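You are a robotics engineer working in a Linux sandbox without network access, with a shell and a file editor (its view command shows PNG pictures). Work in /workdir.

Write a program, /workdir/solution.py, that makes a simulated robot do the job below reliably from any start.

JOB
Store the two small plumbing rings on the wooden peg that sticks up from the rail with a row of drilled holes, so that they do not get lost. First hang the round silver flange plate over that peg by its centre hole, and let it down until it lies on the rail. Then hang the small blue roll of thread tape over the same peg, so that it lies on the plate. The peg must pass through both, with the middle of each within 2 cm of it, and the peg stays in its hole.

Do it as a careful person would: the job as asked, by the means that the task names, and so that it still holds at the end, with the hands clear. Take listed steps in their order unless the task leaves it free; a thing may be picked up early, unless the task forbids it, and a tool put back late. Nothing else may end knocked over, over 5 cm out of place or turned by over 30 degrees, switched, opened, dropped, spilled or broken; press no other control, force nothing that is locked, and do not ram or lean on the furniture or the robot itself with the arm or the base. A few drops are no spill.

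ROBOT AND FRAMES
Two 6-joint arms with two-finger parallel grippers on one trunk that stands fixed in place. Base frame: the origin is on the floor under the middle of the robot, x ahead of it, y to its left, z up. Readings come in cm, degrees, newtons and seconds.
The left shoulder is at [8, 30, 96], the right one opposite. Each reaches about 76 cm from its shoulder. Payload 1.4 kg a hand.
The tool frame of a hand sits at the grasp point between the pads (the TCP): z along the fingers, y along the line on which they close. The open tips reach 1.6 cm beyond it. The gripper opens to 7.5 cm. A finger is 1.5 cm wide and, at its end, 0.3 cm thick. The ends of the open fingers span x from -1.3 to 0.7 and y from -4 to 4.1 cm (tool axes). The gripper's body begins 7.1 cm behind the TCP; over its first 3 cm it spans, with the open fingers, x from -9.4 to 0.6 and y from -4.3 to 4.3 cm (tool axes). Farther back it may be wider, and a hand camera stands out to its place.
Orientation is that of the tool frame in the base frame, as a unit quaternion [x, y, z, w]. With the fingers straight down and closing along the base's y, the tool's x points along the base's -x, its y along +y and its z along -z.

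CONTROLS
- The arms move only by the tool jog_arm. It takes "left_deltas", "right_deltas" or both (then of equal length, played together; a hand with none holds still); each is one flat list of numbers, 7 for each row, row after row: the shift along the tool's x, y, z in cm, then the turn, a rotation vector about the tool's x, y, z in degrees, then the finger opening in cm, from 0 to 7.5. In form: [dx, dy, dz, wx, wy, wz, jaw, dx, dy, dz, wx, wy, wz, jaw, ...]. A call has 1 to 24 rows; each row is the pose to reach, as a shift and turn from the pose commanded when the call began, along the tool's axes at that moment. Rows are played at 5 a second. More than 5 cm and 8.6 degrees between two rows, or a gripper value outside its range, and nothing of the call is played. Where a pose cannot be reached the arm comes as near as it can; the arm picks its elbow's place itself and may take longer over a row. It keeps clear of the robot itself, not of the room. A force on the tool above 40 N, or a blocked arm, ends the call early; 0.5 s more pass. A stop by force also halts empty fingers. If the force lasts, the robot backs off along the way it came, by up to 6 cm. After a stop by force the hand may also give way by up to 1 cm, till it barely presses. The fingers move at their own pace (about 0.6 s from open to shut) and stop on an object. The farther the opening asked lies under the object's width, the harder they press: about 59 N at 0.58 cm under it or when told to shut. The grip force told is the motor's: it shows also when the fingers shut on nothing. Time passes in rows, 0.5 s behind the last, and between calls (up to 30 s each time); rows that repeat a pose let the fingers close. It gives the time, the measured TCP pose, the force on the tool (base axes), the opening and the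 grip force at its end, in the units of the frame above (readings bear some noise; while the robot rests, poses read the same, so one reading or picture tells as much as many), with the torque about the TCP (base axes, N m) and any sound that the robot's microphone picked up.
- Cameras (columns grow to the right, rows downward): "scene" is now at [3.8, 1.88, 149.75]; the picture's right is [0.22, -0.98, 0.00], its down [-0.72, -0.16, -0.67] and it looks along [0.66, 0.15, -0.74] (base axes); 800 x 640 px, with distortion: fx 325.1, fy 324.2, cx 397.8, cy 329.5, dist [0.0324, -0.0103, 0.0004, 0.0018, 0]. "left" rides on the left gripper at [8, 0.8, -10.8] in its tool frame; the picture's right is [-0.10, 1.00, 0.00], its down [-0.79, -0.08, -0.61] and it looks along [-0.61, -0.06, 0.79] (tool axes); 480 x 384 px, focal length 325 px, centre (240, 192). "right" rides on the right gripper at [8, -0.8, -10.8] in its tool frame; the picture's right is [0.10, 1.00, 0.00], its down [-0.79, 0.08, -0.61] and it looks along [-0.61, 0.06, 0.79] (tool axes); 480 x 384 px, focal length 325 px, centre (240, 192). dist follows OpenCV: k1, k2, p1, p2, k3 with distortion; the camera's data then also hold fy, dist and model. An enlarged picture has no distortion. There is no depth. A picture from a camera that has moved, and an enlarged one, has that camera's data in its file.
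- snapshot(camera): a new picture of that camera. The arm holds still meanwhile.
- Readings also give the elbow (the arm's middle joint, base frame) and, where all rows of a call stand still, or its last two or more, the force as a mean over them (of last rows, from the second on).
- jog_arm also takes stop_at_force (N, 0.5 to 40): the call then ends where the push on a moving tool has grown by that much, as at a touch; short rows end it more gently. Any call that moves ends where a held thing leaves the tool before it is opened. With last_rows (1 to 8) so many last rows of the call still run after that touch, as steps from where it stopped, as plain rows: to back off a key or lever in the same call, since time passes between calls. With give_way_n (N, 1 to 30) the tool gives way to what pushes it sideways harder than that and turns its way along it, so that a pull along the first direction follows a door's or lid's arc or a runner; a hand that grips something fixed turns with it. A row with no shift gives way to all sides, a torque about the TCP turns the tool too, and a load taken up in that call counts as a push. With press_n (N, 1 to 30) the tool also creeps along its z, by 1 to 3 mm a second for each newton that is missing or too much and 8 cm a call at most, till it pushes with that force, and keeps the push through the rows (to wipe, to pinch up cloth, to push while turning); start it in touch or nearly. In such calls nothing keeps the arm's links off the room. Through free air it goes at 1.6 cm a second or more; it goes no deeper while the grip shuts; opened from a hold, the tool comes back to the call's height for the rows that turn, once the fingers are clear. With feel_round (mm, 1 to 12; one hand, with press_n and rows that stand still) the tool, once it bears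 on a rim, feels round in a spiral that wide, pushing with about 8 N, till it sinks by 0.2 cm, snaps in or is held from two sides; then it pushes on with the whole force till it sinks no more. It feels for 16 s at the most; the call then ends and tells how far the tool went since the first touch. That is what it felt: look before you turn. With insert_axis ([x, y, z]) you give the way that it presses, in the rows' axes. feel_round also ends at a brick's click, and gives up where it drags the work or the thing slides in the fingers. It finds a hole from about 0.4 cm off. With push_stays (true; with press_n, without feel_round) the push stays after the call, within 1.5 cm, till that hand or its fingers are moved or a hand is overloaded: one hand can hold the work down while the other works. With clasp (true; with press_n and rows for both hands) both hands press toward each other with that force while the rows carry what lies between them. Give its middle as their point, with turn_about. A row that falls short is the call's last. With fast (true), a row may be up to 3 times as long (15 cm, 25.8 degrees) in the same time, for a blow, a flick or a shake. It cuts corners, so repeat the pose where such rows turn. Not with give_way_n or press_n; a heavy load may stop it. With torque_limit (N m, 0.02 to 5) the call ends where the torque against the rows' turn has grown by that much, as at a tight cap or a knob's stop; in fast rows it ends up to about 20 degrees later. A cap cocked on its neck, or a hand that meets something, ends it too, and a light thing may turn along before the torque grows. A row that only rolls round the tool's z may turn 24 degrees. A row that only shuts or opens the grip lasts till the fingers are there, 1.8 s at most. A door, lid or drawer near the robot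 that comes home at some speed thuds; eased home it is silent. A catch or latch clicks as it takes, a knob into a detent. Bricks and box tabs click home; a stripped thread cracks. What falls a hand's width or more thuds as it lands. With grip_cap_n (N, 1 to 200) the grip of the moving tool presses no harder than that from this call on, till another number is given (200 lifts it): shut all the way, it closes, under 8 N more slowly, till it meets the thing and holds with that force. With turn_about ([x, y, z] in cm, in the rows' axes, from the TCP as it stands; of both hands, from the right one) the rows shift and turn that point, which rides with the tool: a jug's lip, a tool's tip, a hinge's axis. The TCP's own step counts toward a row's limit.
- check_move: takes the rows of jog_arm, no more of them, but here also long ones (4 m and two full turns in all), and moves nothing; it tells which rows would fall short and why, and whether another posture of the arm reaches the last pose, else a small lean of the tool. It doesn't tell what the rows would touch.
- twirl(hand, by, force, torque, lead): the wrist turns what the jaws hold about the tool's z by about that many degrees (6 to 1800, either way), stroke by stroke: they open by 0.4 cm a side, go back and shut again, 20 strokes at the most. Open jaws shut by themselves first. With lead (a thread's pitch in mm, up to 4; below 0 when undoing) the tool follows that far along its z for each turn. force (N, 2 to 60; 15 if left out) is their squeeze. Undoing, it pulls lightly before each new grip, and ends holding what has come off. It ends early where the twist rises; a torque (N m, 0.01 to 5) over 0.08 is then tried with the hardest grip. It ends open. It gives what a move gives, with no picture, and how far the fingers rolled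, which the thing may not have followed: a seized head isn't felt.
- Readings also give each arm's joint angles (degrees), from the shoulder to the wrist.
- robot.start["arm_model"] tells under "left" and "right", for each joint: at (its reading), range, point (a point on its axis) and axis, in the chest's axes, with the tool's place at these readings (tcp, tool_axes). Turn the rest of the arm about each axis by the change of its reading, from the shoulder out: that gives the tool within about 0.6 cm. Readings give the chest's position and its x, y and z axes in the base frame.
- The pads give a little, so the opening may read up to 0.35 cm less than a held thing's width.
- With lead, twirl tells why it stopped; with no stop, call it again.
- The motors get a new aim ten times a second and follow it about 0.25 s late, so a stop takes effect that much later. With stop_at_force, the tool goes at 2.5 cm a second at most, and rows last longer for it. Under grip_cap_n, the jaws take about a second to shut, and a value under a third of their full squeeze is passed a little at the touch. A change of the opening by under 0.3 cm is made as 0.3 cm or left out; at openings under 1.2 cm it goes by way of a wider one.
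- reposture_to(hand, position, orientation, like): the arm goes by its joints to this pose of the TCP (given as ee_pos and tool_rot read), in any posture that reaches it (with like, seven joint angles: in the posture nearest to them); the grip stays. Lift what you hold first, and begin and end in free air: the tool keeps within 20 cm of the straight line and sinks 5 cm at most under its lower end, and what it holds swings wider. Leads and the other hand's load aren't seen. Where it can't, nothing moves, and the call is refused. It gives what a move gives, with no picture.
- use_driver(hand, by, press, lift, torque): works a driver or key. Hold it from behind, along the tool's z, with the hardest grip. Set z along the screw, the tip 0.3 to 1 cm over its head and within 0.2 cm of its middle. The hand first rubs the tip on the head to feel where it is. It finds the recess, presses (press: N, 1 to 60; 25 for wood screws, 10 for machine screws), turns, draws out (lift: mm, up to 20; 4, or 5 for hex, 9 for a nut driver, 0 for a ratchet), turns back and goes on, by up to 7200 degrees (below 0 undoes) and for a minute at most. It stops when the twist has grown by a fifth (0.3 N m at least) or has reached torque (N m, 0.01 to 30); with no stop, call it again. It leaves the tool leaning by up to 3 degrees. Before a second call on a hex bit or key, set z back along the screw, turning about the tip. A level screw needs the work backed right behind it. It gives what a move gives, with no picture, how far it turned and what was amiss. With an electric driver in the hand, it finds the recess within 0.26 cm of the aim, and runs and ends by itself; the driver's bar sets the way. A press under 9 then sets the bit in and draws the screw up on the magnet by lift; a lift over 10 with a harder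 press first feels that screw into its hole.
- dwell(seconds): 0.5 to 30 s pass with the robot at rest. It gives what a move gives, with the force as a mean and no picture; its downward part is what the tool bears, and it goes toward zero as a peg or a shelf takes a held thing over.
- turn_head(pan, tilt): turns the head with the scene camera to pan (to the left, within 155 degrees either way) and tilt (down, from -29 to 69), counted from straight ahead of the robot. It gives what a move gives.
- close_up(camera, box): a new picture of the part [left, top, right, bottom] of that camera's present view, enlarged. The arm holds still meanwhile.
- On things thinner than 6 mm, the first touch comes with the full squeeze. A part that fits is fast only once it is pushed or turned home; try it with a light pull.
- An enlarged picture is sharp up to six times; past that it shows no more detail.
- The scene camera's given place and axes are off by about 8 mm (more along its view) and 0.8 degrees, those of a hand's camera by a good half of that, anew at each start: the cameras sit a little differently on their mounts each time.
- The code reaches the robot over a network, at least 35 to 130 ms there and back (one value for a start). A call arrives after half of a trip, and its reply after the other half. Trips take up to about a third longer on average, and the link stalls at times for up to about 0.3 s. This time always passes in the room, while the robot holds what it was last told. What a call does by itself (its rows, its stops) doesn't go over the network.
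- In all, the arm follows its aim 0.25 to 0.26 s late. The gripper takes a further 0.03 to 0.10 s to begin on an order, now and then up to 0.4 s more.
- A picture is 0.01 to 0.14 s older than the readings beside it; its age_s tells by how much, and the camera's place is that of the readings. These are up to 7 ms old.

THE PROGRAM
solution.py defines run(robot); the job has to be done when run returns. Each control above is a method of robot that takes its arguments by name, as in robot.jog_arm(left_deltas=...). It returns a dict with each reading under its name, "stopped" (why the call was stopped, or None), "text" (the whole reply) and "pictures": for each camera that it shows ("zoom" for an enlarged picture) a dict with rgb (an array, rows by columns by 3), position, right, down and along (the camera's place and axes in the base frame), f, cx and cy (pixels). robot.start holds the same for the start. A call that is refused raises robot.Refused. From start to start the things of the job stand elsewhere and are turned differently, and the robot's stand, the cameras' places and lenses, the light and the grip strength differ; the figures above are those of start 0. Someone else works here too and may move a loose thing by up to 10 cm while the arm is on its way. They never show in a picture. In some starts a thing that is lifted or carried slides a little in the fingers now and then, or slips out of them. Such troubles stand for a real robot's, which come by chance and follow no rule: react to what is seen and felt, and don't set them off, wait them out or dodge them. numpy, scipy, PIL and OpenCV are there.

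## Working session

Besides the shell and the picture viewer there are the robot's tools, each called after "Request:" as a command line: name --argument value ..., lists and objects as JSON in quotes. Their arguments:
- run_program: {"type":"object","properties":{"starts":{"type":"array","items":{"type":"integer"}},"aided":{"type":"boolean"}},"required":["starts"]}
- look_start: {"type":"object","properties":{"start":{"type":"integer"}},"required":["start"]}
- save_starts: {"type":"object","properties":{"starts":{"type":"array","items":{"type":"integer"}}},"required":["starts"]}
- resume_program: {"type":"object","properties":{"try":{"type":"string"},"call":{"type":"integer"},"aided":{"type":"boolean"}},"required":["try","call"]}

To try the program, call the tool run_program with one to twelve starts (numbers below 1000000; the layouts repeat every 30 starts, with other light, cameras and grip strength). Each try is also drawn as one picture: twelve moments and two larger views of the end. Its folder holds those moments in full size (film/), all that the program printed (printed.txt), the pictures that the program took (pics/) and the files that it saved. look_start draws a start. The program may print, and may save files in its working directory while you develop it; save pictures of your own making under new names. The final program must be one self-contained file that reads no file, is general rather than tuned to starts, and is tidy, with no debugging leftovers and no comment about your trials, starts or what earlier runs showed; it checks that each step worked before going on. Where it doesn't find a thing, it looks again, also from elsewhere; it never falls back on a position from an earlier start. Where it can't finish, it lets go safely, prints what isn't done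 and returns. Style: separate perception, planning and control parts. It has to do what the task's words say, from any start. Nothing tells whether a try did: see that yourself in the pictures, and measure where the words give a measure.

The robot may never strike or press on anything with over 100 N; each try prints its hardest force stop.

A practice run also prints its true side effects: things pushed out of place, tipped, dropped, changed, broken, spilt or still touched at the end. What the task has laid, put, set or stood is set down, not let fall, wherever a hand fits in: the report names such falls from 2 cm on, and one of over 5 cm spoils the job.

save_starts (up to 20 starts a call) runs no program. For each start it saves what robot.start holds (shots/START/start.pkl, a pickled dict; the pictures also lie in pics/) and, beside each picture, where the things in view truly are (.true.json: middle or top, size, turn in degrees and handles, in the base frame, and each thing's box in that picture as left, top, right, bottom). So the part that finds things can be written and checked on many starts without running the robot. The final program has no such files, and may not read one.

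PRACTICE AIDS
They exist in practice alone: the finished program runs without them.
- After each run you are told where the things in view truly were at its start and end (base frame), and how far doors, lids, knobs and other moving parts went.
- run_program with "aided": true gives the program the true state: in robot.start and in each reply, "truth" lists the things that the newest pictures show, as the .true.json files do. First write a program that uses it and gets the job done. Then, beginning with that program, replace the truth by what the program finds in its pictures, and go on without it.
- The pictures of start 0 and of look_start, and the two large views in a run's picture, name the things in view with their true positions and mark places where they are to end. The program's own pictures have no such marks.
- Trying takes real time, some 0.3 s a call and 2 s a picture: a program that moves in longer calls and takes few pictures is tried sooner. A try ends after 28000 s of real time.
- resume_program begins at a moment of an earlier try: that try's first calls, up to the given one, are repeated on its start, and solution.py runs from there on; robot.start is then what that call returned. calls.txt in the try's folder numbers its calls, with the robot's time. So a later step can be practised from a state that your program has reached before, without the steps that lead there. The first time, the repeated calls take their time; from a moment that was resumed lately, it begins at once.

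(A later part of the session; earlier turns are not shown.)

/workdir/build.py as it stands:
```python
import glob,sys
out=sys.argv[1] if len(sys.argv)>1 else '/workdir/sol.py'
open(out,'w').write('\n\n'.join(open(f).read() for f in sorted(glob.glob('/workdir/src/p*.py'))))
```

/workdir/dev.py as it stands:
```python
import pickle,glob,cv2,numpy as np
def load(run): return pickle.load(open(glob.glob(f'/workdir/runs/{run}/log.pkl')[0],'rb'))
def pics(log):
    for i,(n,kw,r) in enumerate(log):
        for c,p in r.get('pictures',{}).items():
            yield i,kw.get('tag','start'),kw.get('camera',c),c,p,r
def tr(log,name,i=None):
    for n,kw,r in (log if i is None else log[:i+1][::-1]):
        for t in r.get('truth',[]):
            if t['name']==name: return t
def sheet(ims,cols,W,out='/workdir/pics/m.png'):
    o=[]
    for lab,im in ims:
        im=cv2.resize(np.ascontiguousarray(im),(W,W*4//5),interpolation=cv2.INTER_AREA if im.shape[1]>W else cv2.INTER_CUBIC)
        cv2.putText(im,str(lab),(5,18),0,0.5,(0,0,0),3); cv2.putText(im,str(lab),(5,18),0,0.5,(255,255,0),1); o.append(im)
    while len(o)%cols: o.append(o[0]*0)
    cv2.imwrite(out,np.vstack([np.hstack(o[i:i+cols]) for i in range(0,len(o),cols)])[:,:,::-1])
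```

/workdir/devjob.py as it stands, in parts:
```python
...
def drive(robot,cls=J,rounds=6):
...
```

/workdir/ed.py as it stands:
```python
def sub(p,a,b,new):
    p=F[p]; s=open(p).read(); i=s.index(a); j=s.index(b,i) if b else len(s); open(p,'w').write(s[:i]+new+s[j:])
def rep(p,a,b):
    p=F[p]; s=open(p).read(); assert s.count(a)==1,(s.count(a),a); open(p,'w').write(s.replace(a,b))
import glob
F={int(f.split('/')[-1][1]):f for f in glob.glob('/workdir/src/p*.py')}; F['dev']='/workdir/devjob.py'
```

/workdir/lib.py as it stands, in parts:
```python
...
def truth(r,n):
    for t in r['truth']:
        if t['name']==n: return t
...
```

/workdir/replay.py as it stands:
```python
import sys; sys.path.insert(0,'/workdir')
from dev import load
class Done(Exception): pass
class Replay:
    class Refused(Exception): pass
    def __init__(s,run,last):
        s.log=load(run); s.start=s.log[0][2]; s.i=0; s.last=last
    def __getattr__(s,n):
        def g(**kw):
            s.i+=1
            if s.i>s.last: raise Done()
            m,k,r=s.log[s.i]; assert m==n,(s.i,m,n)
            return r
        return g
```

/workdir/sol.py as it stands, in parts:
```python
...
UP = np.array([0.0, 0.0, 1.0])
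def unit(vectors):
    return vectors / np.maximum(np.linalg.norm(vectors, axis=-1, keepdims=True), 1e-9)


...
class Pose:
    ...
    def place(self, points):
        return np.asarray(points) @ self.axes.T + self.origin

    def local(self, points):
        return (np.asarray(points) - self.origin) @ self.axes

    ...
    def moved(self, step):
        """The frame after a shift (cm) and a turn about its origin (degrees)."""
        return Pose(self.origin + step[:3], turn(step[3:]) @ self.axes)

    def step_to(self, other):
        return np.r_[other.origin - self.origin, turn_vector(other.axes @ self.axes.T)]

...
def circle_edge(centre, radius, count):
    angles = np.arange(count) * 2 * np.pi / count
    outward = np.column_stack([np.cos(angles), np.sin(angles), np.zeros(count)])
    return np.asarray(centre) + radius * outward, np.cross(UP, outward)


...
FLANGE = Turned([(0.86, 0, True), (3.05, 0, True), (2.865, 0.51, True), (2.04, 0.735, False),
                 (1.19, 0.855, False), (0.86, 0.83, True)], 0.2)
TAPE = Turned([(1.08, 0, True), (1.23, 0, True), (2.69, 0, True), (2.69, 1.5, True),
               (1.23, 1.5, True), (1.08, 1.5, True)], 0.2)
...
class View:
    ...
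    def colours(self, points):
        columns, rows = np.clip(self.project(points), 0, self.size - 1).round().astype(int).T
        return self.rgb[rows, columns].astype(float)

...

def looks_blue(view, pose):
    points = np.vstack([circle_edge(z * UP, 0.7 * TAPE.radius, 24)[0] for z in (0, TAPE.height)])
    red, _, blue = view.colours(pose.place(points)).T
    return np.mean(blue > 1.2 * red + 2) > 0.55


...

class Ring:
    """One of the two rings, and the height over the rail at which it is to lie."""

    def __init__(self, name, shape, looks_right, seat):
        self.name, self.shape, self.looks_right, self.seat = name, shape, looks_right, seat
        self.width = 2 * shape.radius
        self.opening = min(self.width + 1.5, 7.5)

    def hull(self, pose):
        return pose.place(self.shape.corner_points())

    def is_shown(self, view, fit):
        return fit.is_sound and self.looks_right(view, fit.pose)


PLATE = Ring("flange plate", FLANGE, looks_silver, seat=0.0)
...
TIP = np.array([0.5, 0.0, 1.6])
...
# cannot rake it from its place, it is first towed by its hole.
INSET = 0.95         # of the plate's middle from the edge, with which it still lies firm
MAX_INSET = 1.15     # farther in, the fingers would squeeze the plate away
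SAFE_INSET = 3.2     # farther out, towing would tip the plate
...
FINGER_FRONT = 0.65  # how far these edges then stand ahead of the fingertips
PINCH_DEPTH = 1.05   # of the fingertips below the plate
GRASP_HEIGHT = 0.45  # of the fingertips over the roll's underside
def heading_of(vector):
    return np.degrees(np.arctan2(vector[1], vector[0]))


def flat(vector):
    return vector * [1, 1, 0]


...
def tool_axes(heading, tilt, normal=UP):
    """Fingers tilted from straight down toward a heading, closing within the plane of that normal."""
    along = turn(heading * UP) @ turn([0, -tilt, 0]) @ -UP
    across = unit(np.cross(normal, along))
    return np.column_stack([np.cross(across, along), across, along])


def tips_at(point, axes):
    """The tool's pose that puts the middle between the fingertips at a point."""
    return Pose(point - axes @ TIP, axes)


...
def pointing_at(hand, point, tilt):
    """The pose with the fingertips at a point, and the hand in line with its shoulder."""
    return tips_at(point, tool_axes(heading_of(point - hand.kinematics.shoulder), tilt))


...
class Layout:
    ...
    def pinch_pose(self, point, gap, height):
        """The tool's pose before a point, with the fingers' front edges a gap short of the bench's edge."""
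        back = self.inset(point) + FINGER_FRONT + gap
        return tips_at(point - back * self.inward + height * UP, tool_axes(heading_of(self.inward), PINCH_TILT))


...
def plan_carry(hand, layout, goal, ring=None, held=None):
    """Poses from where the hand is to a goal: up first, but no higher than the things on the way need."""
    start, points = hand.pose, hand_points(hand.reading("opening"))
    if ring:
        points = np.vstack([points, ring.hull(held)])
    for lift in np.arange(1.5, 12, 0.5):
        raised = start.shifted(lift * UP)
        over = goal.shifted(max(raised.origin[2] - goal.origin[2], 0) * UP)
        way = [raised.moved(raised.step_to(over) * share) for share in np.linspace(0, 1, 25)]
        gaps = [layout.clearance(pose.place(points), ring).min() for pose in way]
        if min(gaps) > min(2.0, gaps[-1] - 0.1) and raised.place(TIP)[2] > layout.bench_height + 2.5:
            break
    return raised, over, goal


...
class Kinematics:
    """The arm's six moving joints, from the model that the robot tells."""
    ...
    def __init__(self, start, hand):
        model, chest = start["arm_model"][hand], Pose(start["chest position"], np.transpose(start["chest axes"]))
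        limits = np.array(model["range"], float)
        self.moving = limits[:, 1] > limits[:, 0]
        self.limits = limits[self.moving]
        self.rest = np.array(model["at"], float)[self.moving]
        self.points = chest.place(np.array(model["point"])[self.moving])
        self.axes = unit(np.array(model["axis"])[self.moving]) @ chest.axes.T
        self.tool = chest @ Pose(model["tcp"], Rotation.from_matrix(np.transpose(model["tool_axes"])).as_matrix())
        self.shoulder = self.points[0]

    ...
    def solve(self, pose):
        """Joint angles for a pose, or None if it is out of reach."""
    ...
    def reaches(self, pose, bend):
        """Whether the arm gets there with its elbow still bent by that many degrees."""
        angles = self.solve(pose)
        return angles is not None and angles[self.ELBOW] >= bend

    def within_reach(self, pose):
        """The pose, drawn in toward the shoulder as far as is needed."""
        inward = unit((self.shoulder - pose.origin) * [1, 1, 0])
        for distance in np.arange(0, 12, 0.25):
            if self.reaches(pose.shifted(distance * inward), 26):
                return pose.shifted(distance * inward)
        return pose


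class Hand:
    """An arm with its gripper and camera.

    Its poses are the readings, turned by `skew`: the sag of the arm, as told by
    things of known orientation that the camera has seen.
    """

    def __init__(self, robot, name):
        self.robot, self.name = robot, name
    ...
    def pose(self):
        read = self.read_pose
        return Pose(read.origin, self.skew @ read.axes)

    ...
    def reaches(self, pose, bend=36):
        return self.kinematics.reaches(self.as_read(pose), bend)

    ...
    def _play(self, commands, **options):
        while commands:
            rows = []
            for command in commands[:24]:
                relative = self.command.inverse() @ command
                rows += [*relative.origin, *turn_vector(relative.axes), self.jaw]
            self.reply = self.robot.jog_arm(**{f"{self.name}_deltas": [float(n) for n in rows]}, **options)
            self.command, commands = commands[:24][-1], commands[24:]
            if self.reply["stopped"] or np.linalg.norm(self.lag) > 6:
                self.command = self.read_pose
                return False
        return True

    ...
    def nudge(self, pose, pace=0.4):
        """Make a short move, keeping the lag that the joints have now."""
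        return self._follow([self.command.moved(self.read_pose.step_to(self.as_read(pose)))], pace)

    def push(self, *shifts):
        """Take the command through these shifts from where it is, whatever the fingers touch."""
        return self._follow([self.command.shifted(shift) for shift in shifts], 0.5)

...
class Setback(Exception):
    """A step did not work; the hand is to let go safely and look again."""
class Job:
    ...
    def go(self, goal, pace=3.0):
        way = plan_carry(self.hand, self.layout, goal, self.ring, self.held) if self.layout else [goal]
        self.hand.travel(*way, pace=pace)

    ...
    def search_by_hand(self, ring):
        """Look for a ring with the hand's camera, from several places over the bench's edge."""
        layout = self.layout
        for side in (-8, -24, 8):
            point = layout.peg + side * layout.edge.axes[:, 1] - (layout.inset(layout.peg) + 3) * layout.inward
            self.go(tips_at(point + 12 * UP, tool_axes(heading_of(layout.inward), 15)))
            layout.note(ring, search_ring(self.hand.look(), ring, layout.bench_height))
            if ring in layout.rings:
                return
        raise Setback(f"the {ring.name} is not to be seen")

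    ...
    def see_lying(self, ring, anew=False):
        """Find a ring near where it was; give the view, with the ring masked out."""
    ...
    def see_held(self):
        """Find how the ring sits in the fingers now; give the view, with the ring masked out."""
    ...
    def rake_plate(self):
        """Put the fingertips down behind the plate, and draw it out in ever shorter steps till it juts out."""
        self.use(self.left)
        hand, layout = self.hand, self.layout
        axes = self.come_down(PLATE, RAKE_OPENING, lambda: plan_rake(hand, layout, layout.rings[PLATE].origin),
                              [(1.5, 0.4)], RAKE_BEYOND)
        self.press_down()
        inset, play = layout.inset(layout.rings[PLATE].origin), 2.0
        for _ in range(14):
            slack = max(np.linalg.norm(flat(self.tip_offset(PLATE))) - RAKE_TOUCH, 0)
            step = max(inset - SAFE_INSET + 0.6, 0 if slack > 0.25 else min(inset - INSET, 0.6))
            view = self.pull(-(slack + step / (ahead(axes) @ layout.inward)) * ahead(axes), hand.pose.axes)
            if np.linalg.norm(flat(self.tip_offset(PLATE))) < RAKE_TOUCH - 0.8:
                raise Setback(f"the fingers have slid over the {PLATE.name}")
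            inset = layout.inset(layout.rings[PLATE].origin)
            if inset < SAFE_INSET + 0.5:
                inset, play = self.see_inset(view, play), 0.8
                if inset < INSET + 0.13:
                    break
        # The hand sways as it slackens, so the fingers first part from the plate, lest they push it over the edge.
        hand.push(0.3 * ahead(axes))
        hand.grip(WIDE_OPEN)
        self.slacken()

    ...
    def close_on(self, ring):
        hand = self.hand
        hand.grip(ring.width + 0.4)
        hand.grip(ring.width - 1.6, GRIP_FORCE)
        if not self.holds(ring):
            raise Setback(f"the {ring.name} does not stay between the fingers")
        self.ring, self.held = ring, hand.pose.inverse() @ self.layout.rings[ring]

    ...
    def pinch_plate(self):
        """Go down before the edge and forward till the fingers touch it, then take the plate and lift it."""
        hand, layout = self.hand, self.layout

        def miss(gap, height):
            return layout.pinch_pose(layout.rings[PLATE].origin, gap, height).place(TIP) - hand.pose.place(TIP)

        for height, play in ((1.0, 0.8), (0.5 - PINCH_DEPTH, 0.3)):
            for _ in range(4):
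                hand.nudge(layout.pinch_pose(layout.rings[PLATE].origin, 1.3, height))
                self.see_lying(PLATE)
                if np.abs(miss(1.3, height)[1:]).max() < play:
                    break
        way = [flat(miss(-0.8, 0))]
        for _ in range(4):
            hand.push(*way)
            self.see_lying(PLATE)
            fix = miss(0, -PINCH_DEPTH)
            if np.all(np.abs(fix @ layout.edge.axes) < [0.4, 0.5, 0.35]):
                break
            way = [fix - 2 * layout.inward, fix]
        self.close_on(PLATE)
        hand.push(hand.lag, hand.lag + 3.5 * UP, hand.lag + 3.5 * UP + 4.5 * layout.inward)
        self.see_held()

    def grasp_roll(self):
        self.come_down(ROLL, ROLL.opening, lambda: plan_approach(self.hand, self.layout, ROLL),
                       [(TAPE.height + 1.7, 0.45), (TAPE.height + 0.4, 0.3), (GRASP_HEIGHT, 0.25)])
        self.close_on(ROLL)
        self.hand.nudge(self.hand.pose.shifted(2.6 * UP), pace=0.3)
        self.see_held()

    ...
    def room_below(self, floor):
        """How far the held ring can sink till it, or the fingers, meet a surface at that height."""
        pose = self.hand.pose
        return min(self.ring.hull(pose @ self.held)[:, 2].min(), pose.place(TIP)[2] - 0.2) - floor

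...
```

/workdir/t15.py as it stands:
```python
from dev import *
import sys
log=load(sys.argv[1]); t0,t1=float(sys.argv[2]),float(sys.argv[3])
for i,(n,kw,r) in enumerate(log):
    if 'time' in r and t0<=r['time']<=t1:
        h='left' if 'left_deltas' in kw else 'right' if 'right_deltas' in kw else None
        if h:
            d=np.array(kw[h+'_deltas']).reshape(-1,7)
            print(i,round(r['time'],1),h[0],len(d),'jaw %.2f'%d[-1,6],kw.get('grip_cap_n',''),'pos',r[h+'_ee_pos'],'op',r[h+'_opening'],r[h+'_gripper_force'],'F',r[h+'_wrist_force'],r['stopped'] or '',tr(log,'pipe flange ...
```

View /workdir/pics/m.png

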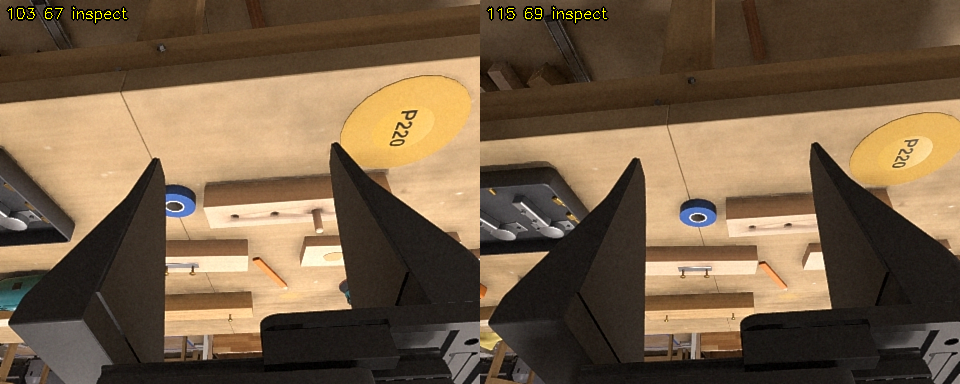

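```bash
cd /workdir; python - <<'E'
from ed import *
sub(4,"def looks_blue(","class Ring:",'''def blue_share(view, points, ratio):
    red, _, blue = view.colours(points).T
    return np.mean(blue > ratio * red + 2)


def looks_blue(view, pose):
    points = np.vstack([circle_edge(z * UP, 0.7 * TAPE.radius, 24)[0] for z in (0, TAPE.height)])
    return blue_share(view, pose.place(points), 1.2) > 0.55


def looks_silver(view, pose):
    """Not blue, and not seen edge-on, where any straight line would pass for the plate."""
    points = circle_edge(0.8 * FLANGE.height * UP, 0.7 * FLANGE.radius, 48)[0]
    return unit(pose.local(view.camera.origin))[2] > 0.2 and blue_share(view, pose.place(points), 1.4) < 0.5


''')
sub(6,"    def within_reach(self, pose):","class Hand:",'''    def within_reach(self, pose):
        """The pose, drawn in toward the shoulder or else tilted away from it as far as is needed."""
        inward = unit(flat(self.shoulder - pose.origin))
        for distance in np.arange(0, 12, 0.25):
            for tilt in {0, 4 * distance}:
                eased = pose.moved(np.r_[distance * inward, tilt * np.cross(UP, inward)])
                if self.reaches(eased, 26):
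                    return eased
        return pose


''')
rep(6,"for tilt in {0, 4 * distance}:","for tilt in (0, 4 * distance):")
rep(6,"self.limits = limits[self.moving]","self.limits = limits[self.moving] + [3, -3]")
rep(6,'''            if self.reply["stopped"] or np.linalg.norm(self.lag) > 6:
''','''            if self.reply["stopped"] or "out of reach" in self.reply["text"] or np.linalg.norm(self.lag) > 6:
''')
rep(5,"INSET = 0.95         #","INSET = 0.88         #")
rep(5,"MAX_INSET = 1.15     #","MAX_INSET = 1.12     #")
rep(5,"PINCH_DEPTH = 1.05   # of the fingertips below the plate","PINCH_DEPTH = 1.22   # of the fingertips below the plate, so that these edges and not the corners meet it")
rep(7,"if inset < INSET + 0.13:","if inset < INSET + 0.14:")
sub(7,"        for height, play in ((1.0, 0.8), (0.5 - PINCH_DEPTH, 0.3)):","    def grasp_roll",'''        for height, play in ((1.0, 0.8), (0.25 - PINCH_DEPTH, 0.25)):
            for _ in range(4):
                hand.nudge(layout.pinch_pose(layout.rings[PLATE].origin, 1.3, height))
                self.see_lying(PLATE)
                if np.abs(miss(1.3, height)[1:]).max() < play:
                    break
        way = [flat(miss(-0.8, 0))]
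        for _ in range(5):
            hand.push(*way)
            self.see_lying(PLATE)
            fix = miss(0, -PINCH_DEPTH)
            short, aside, up = fix @ layout.edge.axes
            if short < 0.2 and abs(aside) < 0.5 and abs(up) < 0.25:
                break
            fix += max(-short, 0) * layout.inward
            way = [fix - 2 * layout.inward, fix]
        if short > 0.6 or abs(aside) > 0.7 or up < -0.35:
            raise Setback(f"the fingers do not get round the {PLATE.name}")
        self.close_on(PLATE)
        ease = hand.lag * [0.4, 0.4, 1]
        hand.push(ease + 2.2 * UP, ease + 3.5 * UP + 4 * layout.inward)
        self.see_held()

''')
rep(7,"pose.place(TIP)[2] - 0.2) - floor","pose.place(TIP)[2] - 0.05) - floor")
rep(7,'''        for side in (-8, -24, 8):
''','''        for side in (-8, -20, 6):
''')
rep(7,"self.go(tips_at(point + 12 * UP, tool_axes(heading_of(layout.inward), 15)))","self.go(pointing_at(self.hand, point + 8 * UP, 25))")
E
sed -i "s/            return r$/            return dict(r,text='')/" replay.py
python build.py; python - <<'E'
from dev import *
from sol import *
import time
log=load('034_start60'); K=Kinematics(log[0][2],'left')
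for p,t in (((44,0,105),15),((36,12,112),15),((75,10,98),45),((49,-7,101),25)):
    q=tips_at(np.array(p,float),tool_axes(0,t)); t0=time.time(); e=K.within_reach(q); print(q.step_to(e).round(1),K.solve(e).round(),round(time.time()-t0,2))
E
cat > solution.py <<'E'
import sys; sys.path.insert(0,'/workdir')
from devjob import *
def run(robot): drive(robot)
E
```

```text
[-2.4  1.9  0.  -7.4 -9.4 -0. ] [38. 35. 39. 82. 99. 37.] 0.45
[ -3.    1.8   0.   -7.2 -12.    0. ] [31.  3. 65. 85. 98. 30.] 0.52
[ -3.6   1.1   0.   -4.2 -14.4   0. ] [ 19.  60.  30.  32. 104.  13.] 0.54
[-2.3  2.   0.  -7.9 -9.1 -0. ] [ 43.  48.  30.  72. 107.  40.] 0.45
```

Request:
run_program --starts '[60,75,62,63]' --aided true

```text
start 60: the program ran to its end; ended at 261 s after 161 calls; force stops 0; side effects: flange tipped; picture: runs/036_start60/film.png
truly, at the start (base frame, cm): pipe flange middle [55.0, 5.0, 90.5], turned 0.0 degrees; fitter's bench top top [93.0, 5.0, 90.0], turned 90.0 degrees; thread tape middle [64.5, 5.8, 90.7], turned -92.0 degrees; sanding disc middle [55.5, 32.0, 90.1], turned 0.0 degrees; cabinet knob middle [57.3, -32.0, 91.7], turned 65.0 degrees; shelf pin middle [55.0, -20.0, 90.8], turned 178.0 degrees; hardware tray middle [61.0, -25.0, 91.5], turned 90.0 degrees; cabinet knob middle [61.8, -32.4, 91.7], turned 93.0 degrees; cup hinge middle [62.4, -25.4, 91.1], turned -171.0 degrees; wood glue bottle middle [58.0, 47.0, 98.4], turned 60.0 degrees; cabinet knob middle [65.8, -32.3, 91.7], turned 95.0 degrees; shelf pin middle [59.3, -12.4, 90.8], turned -163.0 degrees; joining peg middle [65.0, 23.5, 93.7], turned 0.0 degrees; cup hinge middle [62.5, -17.3, 91.1], turned -177.0 degrees; dowelled rail middle [65.0, 21.0, 91.7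], turned 90.0 degrees; shelf pin middle [63.3, -12.5, 90.8], turned -171.0 degrees
truly, at the end (base frame, cm): pipe flange middle [58.2, 23.1, 90.5], turned -175.0 degrees; fitter's bench top top [93.0, 5.0, 90.0], turned 90.0 degrees; thread tape middle [64.5, 5.8, 90.7], turned -92.0 degrees; sanding disc middle [55.5, 32.0, 90.1], turned 0.0 degrees; cabinet knob middle [57.3, -32.0, 91.7], turned 65.0 degrees; shelf pin middle [55.0, -20.0, 90.8], turned 178.0 degrees; hardware tray middle [61.0, -25.0, 91.5], turned 90.0 degrees; cabinet knob middle [61.8, -32.4, 91.7], turned 93.0 degrees; wood glue bottle middle [58.0, 47.0, 98.4], turned 60.0 degrees; cup hinge middle [62.4, -25.4, 91.1], turned -171.0 degrees; joining peg middle [65.0, 23.5, 93.7], turned 0.0 degrees; dowelled rail middle [65.0, 21.0, 91.7], turned 90.0 degrees; cabinet knob middle [65.8, -32.3, 91.7], turned 95.0 degrees; shelf pin middle [59.3, -12.4, 90.8], turned -163.0 degrees; cup hinge middle [62.5, -17.3, 91.1], turned -177.0 degrees; shelf pin middle [63.3, -12.5, 90.8], turned -171.0 degrees
truly, parts that move: hinge stile screw slides from 0 (shut) to 14 (open) mm: 0 at the start, 0 to 0 on the way, 0 at the end

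start 75: the program ran to its end; ended at 205 s after 138 calls; force stops 0; side effects: none; picture: runs/036_start75/film.png
truly, at the start (base frame, cm): pipe flange middle [60.0, -5.0, 90.5], turned 0.0 degrees; fitter's bench top top [98.0, -5.0, 90.0], turned 90.0 degrees; thread tape middle [56.1, 10.2, 90.7], turned 42.0 degrees; sanding disc middle [60.5, 22.0, 90.1], turned 0.0 degrees; wood glue bottle middle [63.0, 37.0, 98.4], turned 60.0 degrees; shelf pin middle [64.3, -22.4, 90.8], turned -163.0 degrees; hardware tray middle [66.0, -35.0, 91.5], turned 90.0 degrees; cup hinge middle [67.5, -27.3, 91.1], turned -177.0 degrees; cup hinge middle [67.4, -35.4, 91.1], turned -171.0 degrees; shelf pin middle [68.3, -22.5, 90.8], turned -171.0 degrees; sanding disc middle [63.0, 51.0, 90.1], turned 0.0 degrees; shelf pin middle [71.7, -22.4, 90.8], turned -165.0 degrees; joining peg middle [70.0, 13.5, 93.7], turned 0.0 degrees; dowelled rail middle [70.0, 11.0, 91.7], turned 90.0 degrees; cabinet knob middle [71.2, -46.8, 91.7], turned 110.0 degrees; digital level button middle [77.5, 49.8, 95.0], slid to -0.0 (shut 0.0, open 0.4)
truly, at the end (base frame, cm): pipe flange middle [70.2, 13.4, 93.8], turned -15.0 degrees; fitter's bench top top [98.0, -5.0, 90.0], turned 90.0 degrees; thread tape middle [70.0, 13.7, 95.0], turned 50.0 degrees; wood glue bottle middle [63.0, 37.0, 98.4], turned 60.0 degrees; sanding disc middle [60.5, 22.0, 90.1], turned 0.0 degrees; shelf pin middle [64.3, -22.4, 90.8], turned -163.0 degrees; cabinet knob middle [62.3, -42.0, 91.7], turned 65.0 degrees; hardware tray middle [66.0, -35.0, 91.5], turned 90.0 degrees; cabinet knob middle [61.7, -46.8, 91.7], turned 70.0 degrees; cup hinge middle [67.5, -27.3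, 91.1], turned -177.0 degrees; cup hinge middle [67.4, -35.4, 91.1], turned -171.0 degrees; shelf pin middle [68.3, -22.5, 90.8], turned -171.0 degrees; cabinet knob middle [66.8, -42.4, 91.7], turned 93.0 degrees; sanding disc middle [63.0, 51.0, 90.1], turned 0.0 degrees; cabinet knob middle [66.4, -47.1, 91.7], turned 84.0 degrees; shelf pin middle [71.7, -22.4, 90.8], turned -165.0 degrees
truly, parts that move: digital level button slides from 0 (shut) to 4 (open) mm: -0 at the start, -0 to -0 on the way, -0 at the end; hinge stile screw slides from 0 (shut) to 14 (open) mm: 0 at the start, 0 to 0 on the way, 0 at the end

start 62: the program ran to its end; ended at 205 s after 145 calls; force stops 0; side effects: none; picture: runs/036_start62/film.png
truly, at the start (base frame, cm): pipe flange middle [60.0, 5.0, 90.5], turned 0.0 degrees; fitter's bench top top [98.0, 5.0, 90.0], turned 90.0 degrees; thread tape middle [57.7, 20.9, 90.7], turned 95.0 degrees; sanding disc middle [60.5, 32.0, 90.1], turned 0.0 degrees; cabinet knob middle [62.3, -32.0, 91.7], turned 65.0 degrees; cabinet knob middle [61.7, -36.8, 91.7], turned 70.0 degrees; hardware tray middle [66.0, -25.0, 91.5], turned 90.0 degrees; cabinet knob middle [66.8, -32.4, 91.7], turned 93.0 degrees; cabinet knob middle [66.4, -37.1, 91.7], turned 84.0 degrees; cup hinge middle [67.4, -25.4, 91.1], turned -171.0 degrees; wood glue bottle middle [63.0, 47.0, 98.4], turned 60.0 degrees; shelf pin middle [64.3, -12.4, 90.8], turned -163.0 degrees; joining peg middle [70.0, 23.5, 93.7], turned 0.0 degrees; cabinet knob middle [70.8, -32.3, 91.7], turned 95.0 degrees; cup hinge middle [67.5, -17.3, 91.1], turned -177.0 degrees; dowelled rail middle [70.0, 21.0, 91.7], turned 90.0 degrees
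truly, at the end (base frame, cm): pipe flange middle [70.3, 23.6, 93.8], turned -22.0 degrees; fitter's bench top top [98.0, 5.0, 90.0], turned 90.0 degrees; thread tape middle [69.9, 23.7, 95.0], turned 99.0 degrees; sanding disc middle [60.5, 32.0, 90.1], turned 0.0 degrees; cabinet knob middle [62.3, -32.0, 91.7], turned 65.0 degrees; cabinet knob middle [61.7, -36.8, 91.7], turned 70.0 degrees; hardware tray middle [66.0, -25.0, 91.5], turned 90.0 degrees; cabinet knob middle [66.8, -32.4, 91.7], turned 93.0 degrees; cabinet knob middle [66.4, -37.1, 91.7], turned 84.0 degrees; joining peg middle [70.0, 23.5, 93.7], turned -1.0 degrees; cup hinge middle [67.4, -25.4, 91.1], turned -171.0 degrees; dowelled rail middle [70.0, 21.0, 91.7], turned 90.0 degrees; shelf pin middle [64.3, -12.4, 90.8], turned -163.0 degrees; cup hinge middle [67.5, -17.3, 91.1], turned -177.0 degrees; cabinet knob middle [70.8, -32.3, 91.7], turned 95.0 degrees; cabinet knob middle [71.2, -36.8, 91.7], turned 110.0 degrees
truly, parts that move: hinge stile screw slides from 0 (shut) to 14 (open) mm: 0 at the start, 0 to 0 on the way, 0 at the end

start 63: the program ran to its end; ended at 221 s after 145 calls; force stops 0; side effects: none; picture: runs/036_start63/film.png
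truly, at the start (base frame, cm): pipe flange middle [60.0, 0.0, 90.5], turned 0.0 degrees; fitter's bench top top [98.0, 0.0, 90.0], turned 90.0 degrees; thread tape middle [60.9, 9.9, 90.7], turned 141.0 degrees; shelf pin middle [60.0, -25.0, 90.8], turned 178.0 degrees; sanding disc middle [60.5, 27.0, 90.1], turned 0.0 degrees; hardware tray middle [66.0, -30.0, 91.5], turned 90.0 degrees; wood glue bottle middle [63.0, 42.0, 98.4], turned 60.0 degrees; shelf pin middle [64.3, -17.4, 90.8], turned -163.0 degrees; cup hinge middle [67.4, -30.4, 91.1], turned -171.0 degrees; cup hinge middle [67.5, -22.3, 91.1], turned -177.0 degrees; shelf pin middle [68.3, -17.5, 90.8], turned -171.0 degrees; cabinet knob middle [70.8, -37.3, 91.7], turned 95.0 degrees; joining peg middle [70.0, 18.5, 93.7], turned 0.0 degrees; dowelled rail middle [70.0, 16.0, 91.7], turned 90.0 degrees; shelf pin middle [71.7, -17.4, 90.8], turned -165.0 degrees; drawer pull middle [67.0, -60.0, 90.5], turned 97.0 degrees
truly, at the end (base frame, cm): pipe flange middle [70.3, 18.4, 93.8], turned -10.0 degrees; fitter's bench top top [98.0, 0.0, 90.0], turned 90.0 degrees; thread tape middle [60.9, 9.9, 90.7], turned 141.0 degrees; sanding disc middle [60.2, 27.2, 90.1], turned 0.0 degrees; shelf pin middle [60.0, -25.0, 90.8], turned 178.0 degrees; cabinet knob middle [62.3, -37.0, 91.7], turned 65.0 degrees; cabinet knob middle [61.7, -41.8, 91.7], turned 70.0 degrees; wood glue bottle middle [63.0, 42.0, 98.4], turned 60.0 degrees; hardware tray middle [66.0, -30.0, 91.5], turned 90.0 degrees; shelf pin middle [64.3, -17.4, 90.8], turned -163.0 degrees; cabinet knob middle [66.8, -37.4, 91.7], turned 93.0 degrees; cup hinge middle [67.4, -30.4, 91.1], turned -171.0 degrees; cup hinge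 middle [67.5, -22.3, 91.1], turned -177.0 degrees; shelf pin middle [68.3, -17.5, 90.8], turned -171.0 degrees; cabinet knob middle [70.8, -37.3, 91.7], turned 95.0 degrees; joining peg middle [70.0, 18.5, 93.7], turned 0.0 degrees
truly, parts that move: hinge stile screw slides from 0 (shut) to 14 (open) mm: 0 at the start, 0 to 0 on the way, 0 at the end
```

```bash
cd /workdir; for s in 60 63 75 62; do echo == $s; grep -v "  pull\|   inset" runs/036_start$s/dbg.txt | cut -c1-150 | grep -v "  pinch \[-[23]" | ( [ $s = 60 -o $s = 63 ] && cat || grep -v "  both" ); done; cat > t31.py <<'E'
from dev import *
import sys
for run in sys.argv[1:]:
    log=load(run)
    for i,(n,kw,r) in enumerate(log):
        if r.get('stopped'): print(run,i,kw.get('tag'),r['time'],r['stopped'][:70],r['left_ee_pos'],[(t['name'][:6],t['centre'],t['tilt']) for t in r.get('truth',[]) if t['name'][0] in 'pt'])
E
python t31.py 036_start60 036_start63 036_start75 036_start62
```

```text
== 60
survey [(array([54.8,  4.8, 90.8]), 0, 7.2), (array([64.5,  5.6, 90.6]), 0, 17.0)] [55.0, 5.0, 90.5] [64.5, 5.8, 90.7]
 down flan 1 [1.5  0.02 3.15] l t18 tr[35.  1.] op3.04 0.0N el46
SETBACK the flange plate is not where it was l t18 tr[35.  1.] op3.04 0.0N el46 [52.3, 12.9, 90.5] [64.5, 5.8, 90.7]
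survey [(array([52.1, 12.6, 90.7]), 0, 4.7), (array([64.6,  5.6, 90.6]), 0, 17.1)] [52.3, 12.9, 90.5] [64.5, 5.8, 90.7]
 down flan 3 [ 3.83 -0.01  1.39] l t45 tr[36.  1.] op3.0 0.1N el74
 press [ 4.08 -0.04  0.16] [2.0, -2.8, 5.2]
  pinch [-1.52  0.22 -1.3 ] [-5.7, 2.0, 1.7]
pinched [-1.53 -0.   -1.38] l t82 tr[42.  0.] op5.92 17.7N el99 [52.6, 13.3, 94.0]1 [64.5, 5.8, 90.7]
SETBACK the flange plate is not between the fingers l t86 tr[42.  1.] op4.48 0.1N el84 [58.8, 23.1, 90.5]180 [64.5, 5.8, 90.7]
survey [(array([58.6, 22.8, 90.4]), 0, 11.3), (array([64.6,  5.5, 90.5]), 0, 17.0)] [58.8, 23.1, 90.5]180 [64.5, 5.8, 90.7]
 down flan 5 [-0.27 -0.03  0.84] l t117 tr[35. -0.] op0.0 0.1N el81
 press [-0.21 -0.04  0.29] [5.7, -0.1, 2.9]
SETBACK the flange plate is not where it was l t124 tr[35.  0.] op0.0 0.0N el107 [58.4, 23.2, 90.5]180 [64.5, 5.8, 90.7]
survey [(array([57.6, 22.6, 91.1]), 0, 10.2), (array([64.7,  5.6, 90.4]), 0, 17.1)] [58.4, 23.2, 90.5]180 [64.5, 5.8, 90.7]
 down flan 7 [-0.13  0.09  0.88] l t164 tr[36.  0.] op0.0 0.1N el81
 press [-0.68  0.12  1.08] [1.6, -0.9, 3.6]
SETBACK the flange plate is not where it was l t171 tr[41.  0.] op0.0 0.1N el106 [58.3, 23.2, 90.5]180 [64.5, 5.8, 90.7]
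survey [(array([58.5, 23. , 90. ]), 0, 11.1), (array([64.5,  5.6, 90.6]), 0, 17.0)] [58.3, 23.2, 90.5]180 [64.5, 5.8, 90.7]
 down flan 4 [-0.   -0.    1.29] l t205 tr[36. -0.] op0.0 0.1N el81
 press [-0.   -0.01  0.29] [4.6, -1.2, 2.0]
SETBACK the flange plate is not where it was l t212 tr[35.  0.] op0.0 0.1N el106 [58.4, 23.1, 90.5]180 [64.5, 5.8, 90.7]
survey [(array([58. , 22.8, 90.7]), 0, 10.5), (array([64.7,  5.6, 90.4]), 0, 17.1)] [58.4, 23.1, 90.5]180 [64.5, 5.8, 90.7]
 down flan 5 [-0.27 -0.14  1.17] l t246 tr[36. -0.] op0.0 0.1N el81
 press [-1.13 -0.18  0.81] [4.9, -1.9, 3.3]
SETBACK the flange plate is not where it was l t253 tr[37.  0.] op0.0 0.0N el108 [58.2, 23.1, 90.5]180 [64.5, 5.8, 90.7]
END l t261 tr[24.  0.] op7.52 0.0N el93 [58.2, 23.1, 90.5]180 [64.5, 5.8, 90.7]
== 63
survey [(array([59.4, -0.2, 91.9]), 0, 7.3), (array([60.6,  9.7, 91.6]), 0, 8.4)] [60.0, 0.0, 90.5] [60.9, 9.9, 90.7]
 down flan 4 [-0.15 -0.05  0.99] l t29 tr[40. -0.] op0.06 0.1N el47
 press [ 0.   -0.01  0.23] [6.4, -4.0, 3.9]
 down flan 3 [ 3.61 -0.08  1.73] l t50 tr[40. -0.] op3.05 0.1N el39
 press [ 3.49 -0.06  0.2 ] [4.9, -3.9, 6.5]
  pinch [-1.22  0.14 -1.3 ] [-6.0, 4.1, 0.7]
pinched [-1.21  0.03 -1.35] l t93 tr[42.  1.] op6.03 16.2N el62 [57.5, 1.9, 94.3]1 [60.9, 9.9, 90.7]
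  both [-6.05  0.71  3.37] true [-6.    0.9   3.27] 6 lean 6 l t97 tr[47. -1.] op5.94 16.3N el77
  both [-0.21  0.6   5.24] true [-0.2   0.6   5.27] 4 lean 4 l t102 tr[48.  3.] op5.94 16.2N el42
  both [0.05 0.04 4.18] true [0.   0.   4.07] 4 lean 4 l t104 tr[47.  4.] op5.94 16.4N el41
  both [ 0.16 -0.16  2.27] true [ 0.   -0.1   2.17] 3 lean 3 l t107 tr[46.  3.] op5.94 16.1N el45
  both [ 0.24 -0.23  1.68] true [ 0.   -0.2   1.67] 5 lean 5 l t109 tr[48.  3.] op5.94 16.4N el53
  both [ 0.28 -0.24  1.68] true [ 0.   -0.2   1.67] 5 lean 5 l t111 tr[48.  3.] op5.94 16.3N el54
  both [ 0.28 -0.24  1.68] true [ 0.   -0.2   1.67] 5 lean 6 l t113 tr[48.  3.] op5.94 15.9N el54
  both [ 0.06 -0.19  1.68] true [-0.2  -0.1   1.67] 5 lean 5 l t116 tr[48.  3.] op5.94 16.6N el54
  both [-0.18 -0.11  1.69] true [-0.3   0.    1.67] 4 lean 5 l t118 tr[47.  3.] op5.94 16.2N el54
  both [-0.2  -0.11  1.69] true [-0.4   0.    1.67] 4 lean 5 l t120 tr[47.  3.] op5.94 16.2N el54
  both [ 0.17 -0.07  1.69] true [0.   0.   1.67] 5 lean 5 l t122 tr[48.  3.] op5.94 16.0N el54
  both [ 0.26 -0.07  1.67] true [0.   0.   1.67] 5 lean 5 l t124 tr[48.  3.] op5.94 16.0N el54
  both [ 0.44 -0.07  1.68] true [0.2  0.   1.67] 5 lean 6 l t126 tr[48.  3.] op5.93 16.8N el54
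SETBACK the flange plate does not go down the peg l t126 tr[48.  3.] op5.93 16.8N el54 [70.2, 18.5, 95.5]5 [60.9, 9.9, 90.7]
survey [(array([69.9, 17.9, 95.9]), 0, 17.9), (array([60.5,  9.4, 92.5]), 0, 8.4)] [70.3, 18.4, 93.8] [60.9, 9.9, 90.7]
 down flan 0 [-26.88 -48.02   2.72] r t152 tr[24. -0.] op7.5 0.1N el91
SETBACK there is no way to the flange plate r t152 tr[24. -0.] op7.5 0.1N el91 [70.3, 18.4, 93.8] [60.9, 9.9, 90.7]
survey [(array([70.2, 17.9, 96.5]), 0, 17.9), (array([60.8,  9.4, 93.1]), 0, 8.4)] [70.3, 18.4, 93.8] [60.9, 9.9, 90.7]
 down flan 0 [-27.18 -47.96   2.13] r t154 tr[24. -0.] op7.5 0.0N el91
SETBACK there is no way to the flange plate r t154 tr[24. -0.] op7.5 0.0N el91 [70.3, 18.4, 93.8] [60.9, 9.9, 90.7]
survey [(array([70.8, 17.7, 96.1]), 0, 17.9), (array([61.3,  9.2, 92.8]), 0, 8.3)] [70.3, 18.4, 93.8] [60.9, 9.9, 90.7]
 down flan 0 [-27.96 -47.71   2.46] r t171 tr[24.  0.] op7.5 0.0N el91
SETBACK there is no way to the flange plate r t171 tr[24.  0.] op7.5 0.0N el91 [70.3, 18.4, 93.8] [60.9, 9.9, 90.7]
survey [(array([70.6, 17.8, 96.1]), 0, 17.9), (array([61.1,  9.3, 92.7]), 0, 8.3)] [70.3, 18.4, 93.8] [60.9, 9.9, 90.7]
 down flan 0 [-27.79 -47.8    2.44] r t188 tr[24.  0.] op7.5 0.0N el91
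SETBACK there is no way to the flange plate r t188 tr[24.  0.] op7.5 0.0N el91 [70.3, 18.4, 93.8] [60.9, 9.9, 90.7]
survey [(array([70.6, 17.8, 96.2]), 0, 18.0), (array([61.1,  9.2, 92.9]), 0, 8.5)] [70.3, 18.4, 93.8] [60.9, 9.9, 90.7]
 down flan 0 [-27.81 -47.78   2.35] r t204 tr[24.  0.] op7.5 0.1N el92
SETBACK there is no way to the flange plate r t204 tr[24.  0.] op7.5 0.1N el92 [70.3, 18.4, 93.8] [60.9, 9.9, 90.7]
END r t221 tr[24.  0.] op7.5 0.1N el92 [70.3, 18.4, 93.8] [60.9, 9.9, 90.7]
== 75
survey [(array([59.8, -5.2, 90.8]), 0, 7.5), (array([56.1,  9.9, 90.4]), 0, 3.9)] [60.0, -5.0, 90.5] [56.1, 10.2, 90.7]
 down flan 3 [-0.19  0.05  1.42] r t33 tr[40. -0.] op0.0 9.3N el45
 press [0.16 0.12 0.31] [3.8, 1.4, 3.4]
 down flan 3 [ 3.65 -0.12  1.42] l t64 tr[45.  0.] op3.11 0.1N el41
 press [ 3.77 -0.01  0.25] [1.5, -1.0, 4.2]
  pinch [-1.46  0.02 -0.93] [-6.7, 5.4, 0.8]
  pinch [-1.5  -0.13 -1.36] [-6.0, 4.4, 0.7]
pinched [-1.34 -0.02 -1.47] l t107 tr[43.  1.] op5.96 19.6N el48 [57.6, -1.0, 94.5]1 [56.1, 10.2, 90.7]
SETBACK the flange plate does not go down the peg l t140 tr[52.  2.] op5.96 20.2N el51 [70.1, 13.4, 95.8]10 [56.1, 10.2, 90.7]
inspect 1 [70.1, 13.4, 93.9] [56.1, 10.2, 90.7]
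survey [(array([70.2, 13.3, 93.6]), 0, 18.0), (array([56.2, 10. , 90.3]), 0, 3.9)] [70.1, 13.4, 93.9] [56.1, 10.2, 90.7]
 down roll 5 [ 0.22 -0.    0.4 ] l t174 tr[50. -0.] op6.81 0.1N el98
inspect 2 [70.2, 13.4, 93.8] [70.0, 13.7, 95.0]1
END l t205 tr[25.  0.] op6.88 0.0N el94 [70.2, 13.4, 93.8] [70.0, 13.7, 95.0]1
== 62
survey [(array([59.9,  4.8, 90.2]), 0, 7.2), (array([57.8, 20.8, 90.3]), 0, 5.2)] [60.0, 5.0, 90.5] [57.7, 20.9, 90.7]
 down flan 3 [ 3.84 -0.16  1.87] l t24 tr[45.  0.] op3.1 0.0N el39
 press [ 3.97 -0.1   0.2 ] [4.4, -3.7, 6.6]
  pinch [-1.58  0.14 -1.34] [-6.5, 3.0, 1.2]
SETBACK the flange plate is not between the fingers l t65 tr[41.  1.] op4.99 20.7N el68 [58.7, 6.2, 92.5]44 [57.7, 20.9, 90.7]
survey [(array([58. ,  6.1, 90.3]), 0, 5.4), (array([57.8, 20.8, 90.3]), 0, 5.1)] [58.1, 6.2, 90.5] [57.7, 20.9, 90.7]
 down flan 3 [ 3.63 -0.09  1.65] l t93 tr[40.  0.] op3.09 0.1N el36
 press [ 3.63 -0.03  0.22] [4.4, -3.5, 6.1]
  pinch [-1.4   0.07 -1.1 ] [-7.6, 3.0, 0.6]
pinched [-1.42 -0.06 -1.06] l t134 tr[42.  0.] op5.87 19.8N el70 [57.9, 6.6, 93.7]22 [57.7, 20.9, 90.7]
inspect 1 [70.3, 23.6, 93.8] [57.7, 20.9, 90.7]
 down roll 6 [-0.05 -0.14  0.39] l t175 tr[50.  0.] op6.76 0.1N el102
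inspect 2 [70.3, 23.6, 93.8] [69.9, 23.7, 95.0]1
END l t205 tr[25.  0.] op6.84 0.2N el93 [70.3, 23.6, 93.8] [69.9, 23.7, 95.0]1
036_start60 57 pinch 86.3 stopped in row 13 (left hand): the held thing left the tool; the comma [56.34, 24.66, 98.54] [('pipe f', [58.8, 23.1, 90.5], 180), ('thread', [64.5, 5.8, 90.7], 0)]
036_start62 47 pinch 65.4 stopped in row 16 (left hand): the held thing left the tool; the comma [55.88, 6.08, 94.07] [('pipe f', [58.7, 6.2, 92.5], 44), ('thread', [57.7, 20.9, 90.7], 0)]
```

```bash
cd /workdir; grep inset runs/036_start62/dbg.txt | tr '\n' ' '; python t15.py 036_start62 58 66;  python - <<'E'
from dev import *
log=load('036_start63'); t=0; ims=[]
for i,(n,kw,r) in enumerate(log):
    t=r.get('time',t)
    if 125<t<156 and n!='close_up': print(i,round(t),n,kw.get('tag'),kw.get('camera',''),r.get('left_ee_pos',''))
    if 125<t<156 and n=='snapshot' and kw['tag']=='inspect': ims.append((i,r['pictures']['left']['rgb']))
ims=ims[::2]
l=load('036_start60')
ims+=[(i,r['pictures']['left']['rgb']) for i,(n,kw,r) in enumerate(l) if n=='snapshot' and 72<i<82 and 'left' in r['pictures']][-3:]
l=load('036_start62')
ims+=[(i,r['pictures']['left']['rgb']) for i,(n,kw,r) in enumerate(l) if n=='snapshot' and kw['tag']=='pinch'][-1:]
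sheet(ims,3,480)
E
```

```text
   inset 3.52 true 3.4 head 1.0    inset 2.49 true 2.4 head 1.0    inset 1.74 true 1.9 head 1.5    inset 1.13 true 1.3 head 1.5    inset 0.89 true 1.0 head 1.5    inset 0.97 true 1.0 head 1.5    inset 3.41 true 3.2 head 0.5    inset 2.61 true 2.5 head 0.5    inset 1.95 true 1.9 head 0.5    inset 1.23 true 1.3 head 1.5    inset 0.88 true 0.9 head 1.5    inset 0.80 true 0.8 head 1.5 43 58.2 l 7 jaw 7.50  pos [51.57, 6.25, 90.26] op 7.48 0.2 F [-6.5, 3.0, 1.2]  [53.4, 6.2, 90.5]
45 59.8 l 3 jaw 6.50 200 pos [51.58, 6.17, 90.24] op 6.5 0.0 F [-6.1, 1.6, 0.8]  [53.4, 6.2, 90.5]
46 61.4 l 3 jaw 4.50 20 pos [51.6, 6.12, 90.24] op 5.89 19.7 F [-4.9, 2.6, 0.9]  [53.4, 6.1, 90.5]
47 65.4 l 17 jaw 4.50  pos [55.88, 6.08, 94.07] op 4.99 20.7 F [-0.2, -0.2, 0.0] stopped in row 16 (left hand): the held thing left the tool; the commanded pose is now the measured one [58.7, 6.2, 92.5]
89 126 jog_arm hang  [68.31, 18.98, 96.39]
90 126 snapshot hang left 
91 128 jog_arm hang  [68.43, 18.77, 96.82]
92 131 jog_arm hang  [67.19, 19.47, 96.33]
93 132 jog_arm hang  [67.2, 19.47, 96.33]
94 136 jog_arm survey  [41.89, 30.91, 95.78]
99 144 jog_arm inspect  [60.89, 21.35, 95.93]
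100 144 snapshot inspect left 
101 144 snapshot inspect left 
102 149 jog_arm inspect  [41.88, 30.89, 95.86]
103 152 jog_arm inspect  [41.87, 30.9, 95.85]
104 152 snapshot inspect right Traceback (most recent call last):
  File "<stdin>", line 6, in <module>
KeyError: 'left'
```

View /workdir/pics/m.png

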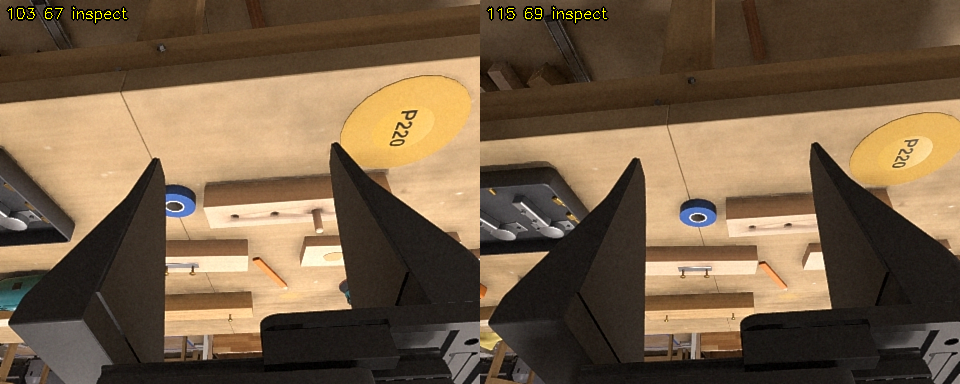

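```bash
cd /workdir; cat > exp_lift.py <<'E'
import sys; sys.path.insert(0,'/workdir')
import numpy as np
from lib import truth
from scipy.spatial.transform import Rotation as Rot
def lift(robot,ways,jaw=4.5,force=None,hold=0):
    M=Rot.from_quat(robot.start['left_tool_rot']).as_matrix()
    def go(rows,**k):
        r=robot.jog_arm(left_deltas=[float(x) for x in np.ravel(rows)],**k)
        t=truth(r,'pipe flange')
        print(r['time'],r['left_ee_pos'],r['left_opening'],r['left_gripper_force'],t and (t['centre'],t['tilt']),(r['stopped'] or '')[:40])
    if force: go([[0,0,0,0,0,0,jaw]]*3,grip_cap_n=force)
    for w in ways:
        d=M.T@np.array(w,float); n=int(np.ceil(np.linalg.norm(d)/0.5))
        go([np.r_[d*(k+1)/n,0,0,0,jaw] for k in range(max(n,1))] if n else [[0,0,0,0,0,0,jaw]]*20)
E
cat > solution.py <<'E'
import sys; sys.path.insert(0,'/workdir')
from exp_lift import *
def run(robot): lift(robot,[(-1.3,0,0.5),(0,0,1.5),(0,0,2),(4.5,0,0),(0,0,0),(0,5,0),(0,-5,0)])
E
```

```text
(no output)
```

Request:
resume_program --try "036_start62" --call 46 --aided true

```text
start 62: the program ran to its end; ended at 77 s after 7 calls; force stops 0; side effects: flange tipped; flange on the floor; flange was dropped, not set down; picture: runs/037_start62/film.png
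truly, at the start (base frame, cm): pipe flange middle [60.0, 5.0, 90.5], turned 0.0 degrees; fitter's bench top top [98.0, 5.0, 90.0], turned 90.0 degrees; thread tape middle [57.7, 20.9, 90.7], turned 95.0 degrees; sanding disc middle [60.5, 32.0, 90.1], turned 0.0 degrees; cabinet knob middle [62.3, -32.0, 91.7], turned 65.0 degrees; cabinet knob middle [61.7, -36.8, 91.7], turned 70.0 degrees; hardware tray middle [66.0, -25.0, 91.5], turned 90.0 degrees; cabinet knob middle [66.8, -32.4, 91.7], turned 93.0 degrees; cabinet knob middle [66.4, -37.1, 91.7], turned 84.0 degrees; cup hinge middle [67.4, -25.4, 91.1], turned -171.0 degrees; wood glue bottle middle [63.0, 47.0, 98.4], turned 60.0 degrees; shelf pin middle [64.3, -12.4, 90.8], turned -163.0 degrees; joining peg middle [70.0, 23.5, 93.7], turned 0.0 degrees; cabinet knob middle [70.8, -32.3, 91.7], turned 95.0 degrees; cup hinge middle [67.5, -17.3, 91.1], turned -177.0 degrees; dowelled rail middle [70.0, 21.0, 91.7], turned 90.0 degrees
truly, at the end (base frame, cm): pipe flange middle [34.5, 15.5, 0.5], turned 130.0 degrees; fitter's bench top top [98.0, 5.0, 90.0], turned 90.0 degrees; thread tape middle [57.7, 20.9, 90.7], turned 95.0 degrees; shelf pin middle [64.3, -12.4, 90.8], turned -163.0 degrees; dowelled rail middle [70.0, 21.0, 91.7], turned 90.0 degrees; cabinet knob middle [62.3, -32.0, 91.7], turned 65.0 degrees; cabinet knob middle [61.7, -36.8, 91.7], turned 70.0 degrees; shelf pin middle [68.3, -12.5, 90.8], turned -171.0 degrees; shelf pin middle [71.7, -12.4, 90.8], turned -165.0 degrees; hardware tray middle [66.0, -25.0, 91.5], turned 90.0 degrees; cabinet knob middle [66.8, -32.4, 91.7], turned 93.0 degrees; cabinet knob middle [66.4, -37.1, 91.7], turned 84.0 degrees; cup hinge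 middle [67.5, -17.3, 91.1], turned -177.0 degrees; cup hinge middle [67.4, -25.4, 91.1], turned -171.0 degrees; cabinet knob middle [70.8, -32.3, 91.7], turned 95.0 degrees; hinge stile middle [84.0, 3.0, 91.6], turned 84.0 degrees
62.6 [51.27, 6.11, 90.3] 5.88 19.9 ([53.2, 6.3, 90.5], 1) 
63.8 [50.64, 6.44, 90.6] 5.87 18.2 ([52.6, 6.6, 90.7], 1) 
65.1 [50.77, 6.37, 92.66] 5.87 18.3 ([52.8, 6.6, 92.8], 1) 
67.4 [52.92, 6.16, 94.24] 4.44 0.0 ([34.5, 15.5, 0.5], 179) stopped in row 5 (left hand): the held t
72.0 [52.92, 6.16, 94.23] 4.44 0.0 ([34.5, 15.5, 0.5], 180) 
74.6 [52.86, 11.07, 93.62] 4.44 0.1 ([34.5, 15.5, 0.5], 180) 
77.2 [52.81, 6.23, 94.49] 4.44 0.0 ([34.5, 15.5, 0.5], 180)
```

```bash
cd /workdir; cat > solution.py <<'E'
import sys; sys.path.insert(0,'/workdir')
from exp_lift import *
def run(robot): lift(robot,[(-0.5,0,1.5),(0,0,1.2),(2,0,0.3),(2,0,0),(1.5,0,0),(0,0,1),(0,0,1),(0,0,1),(0,0,1),(0,0,1),(0,0,0),(0,5,0),(0,-5,0)],force=200)
E
```

```text
(no output)
```

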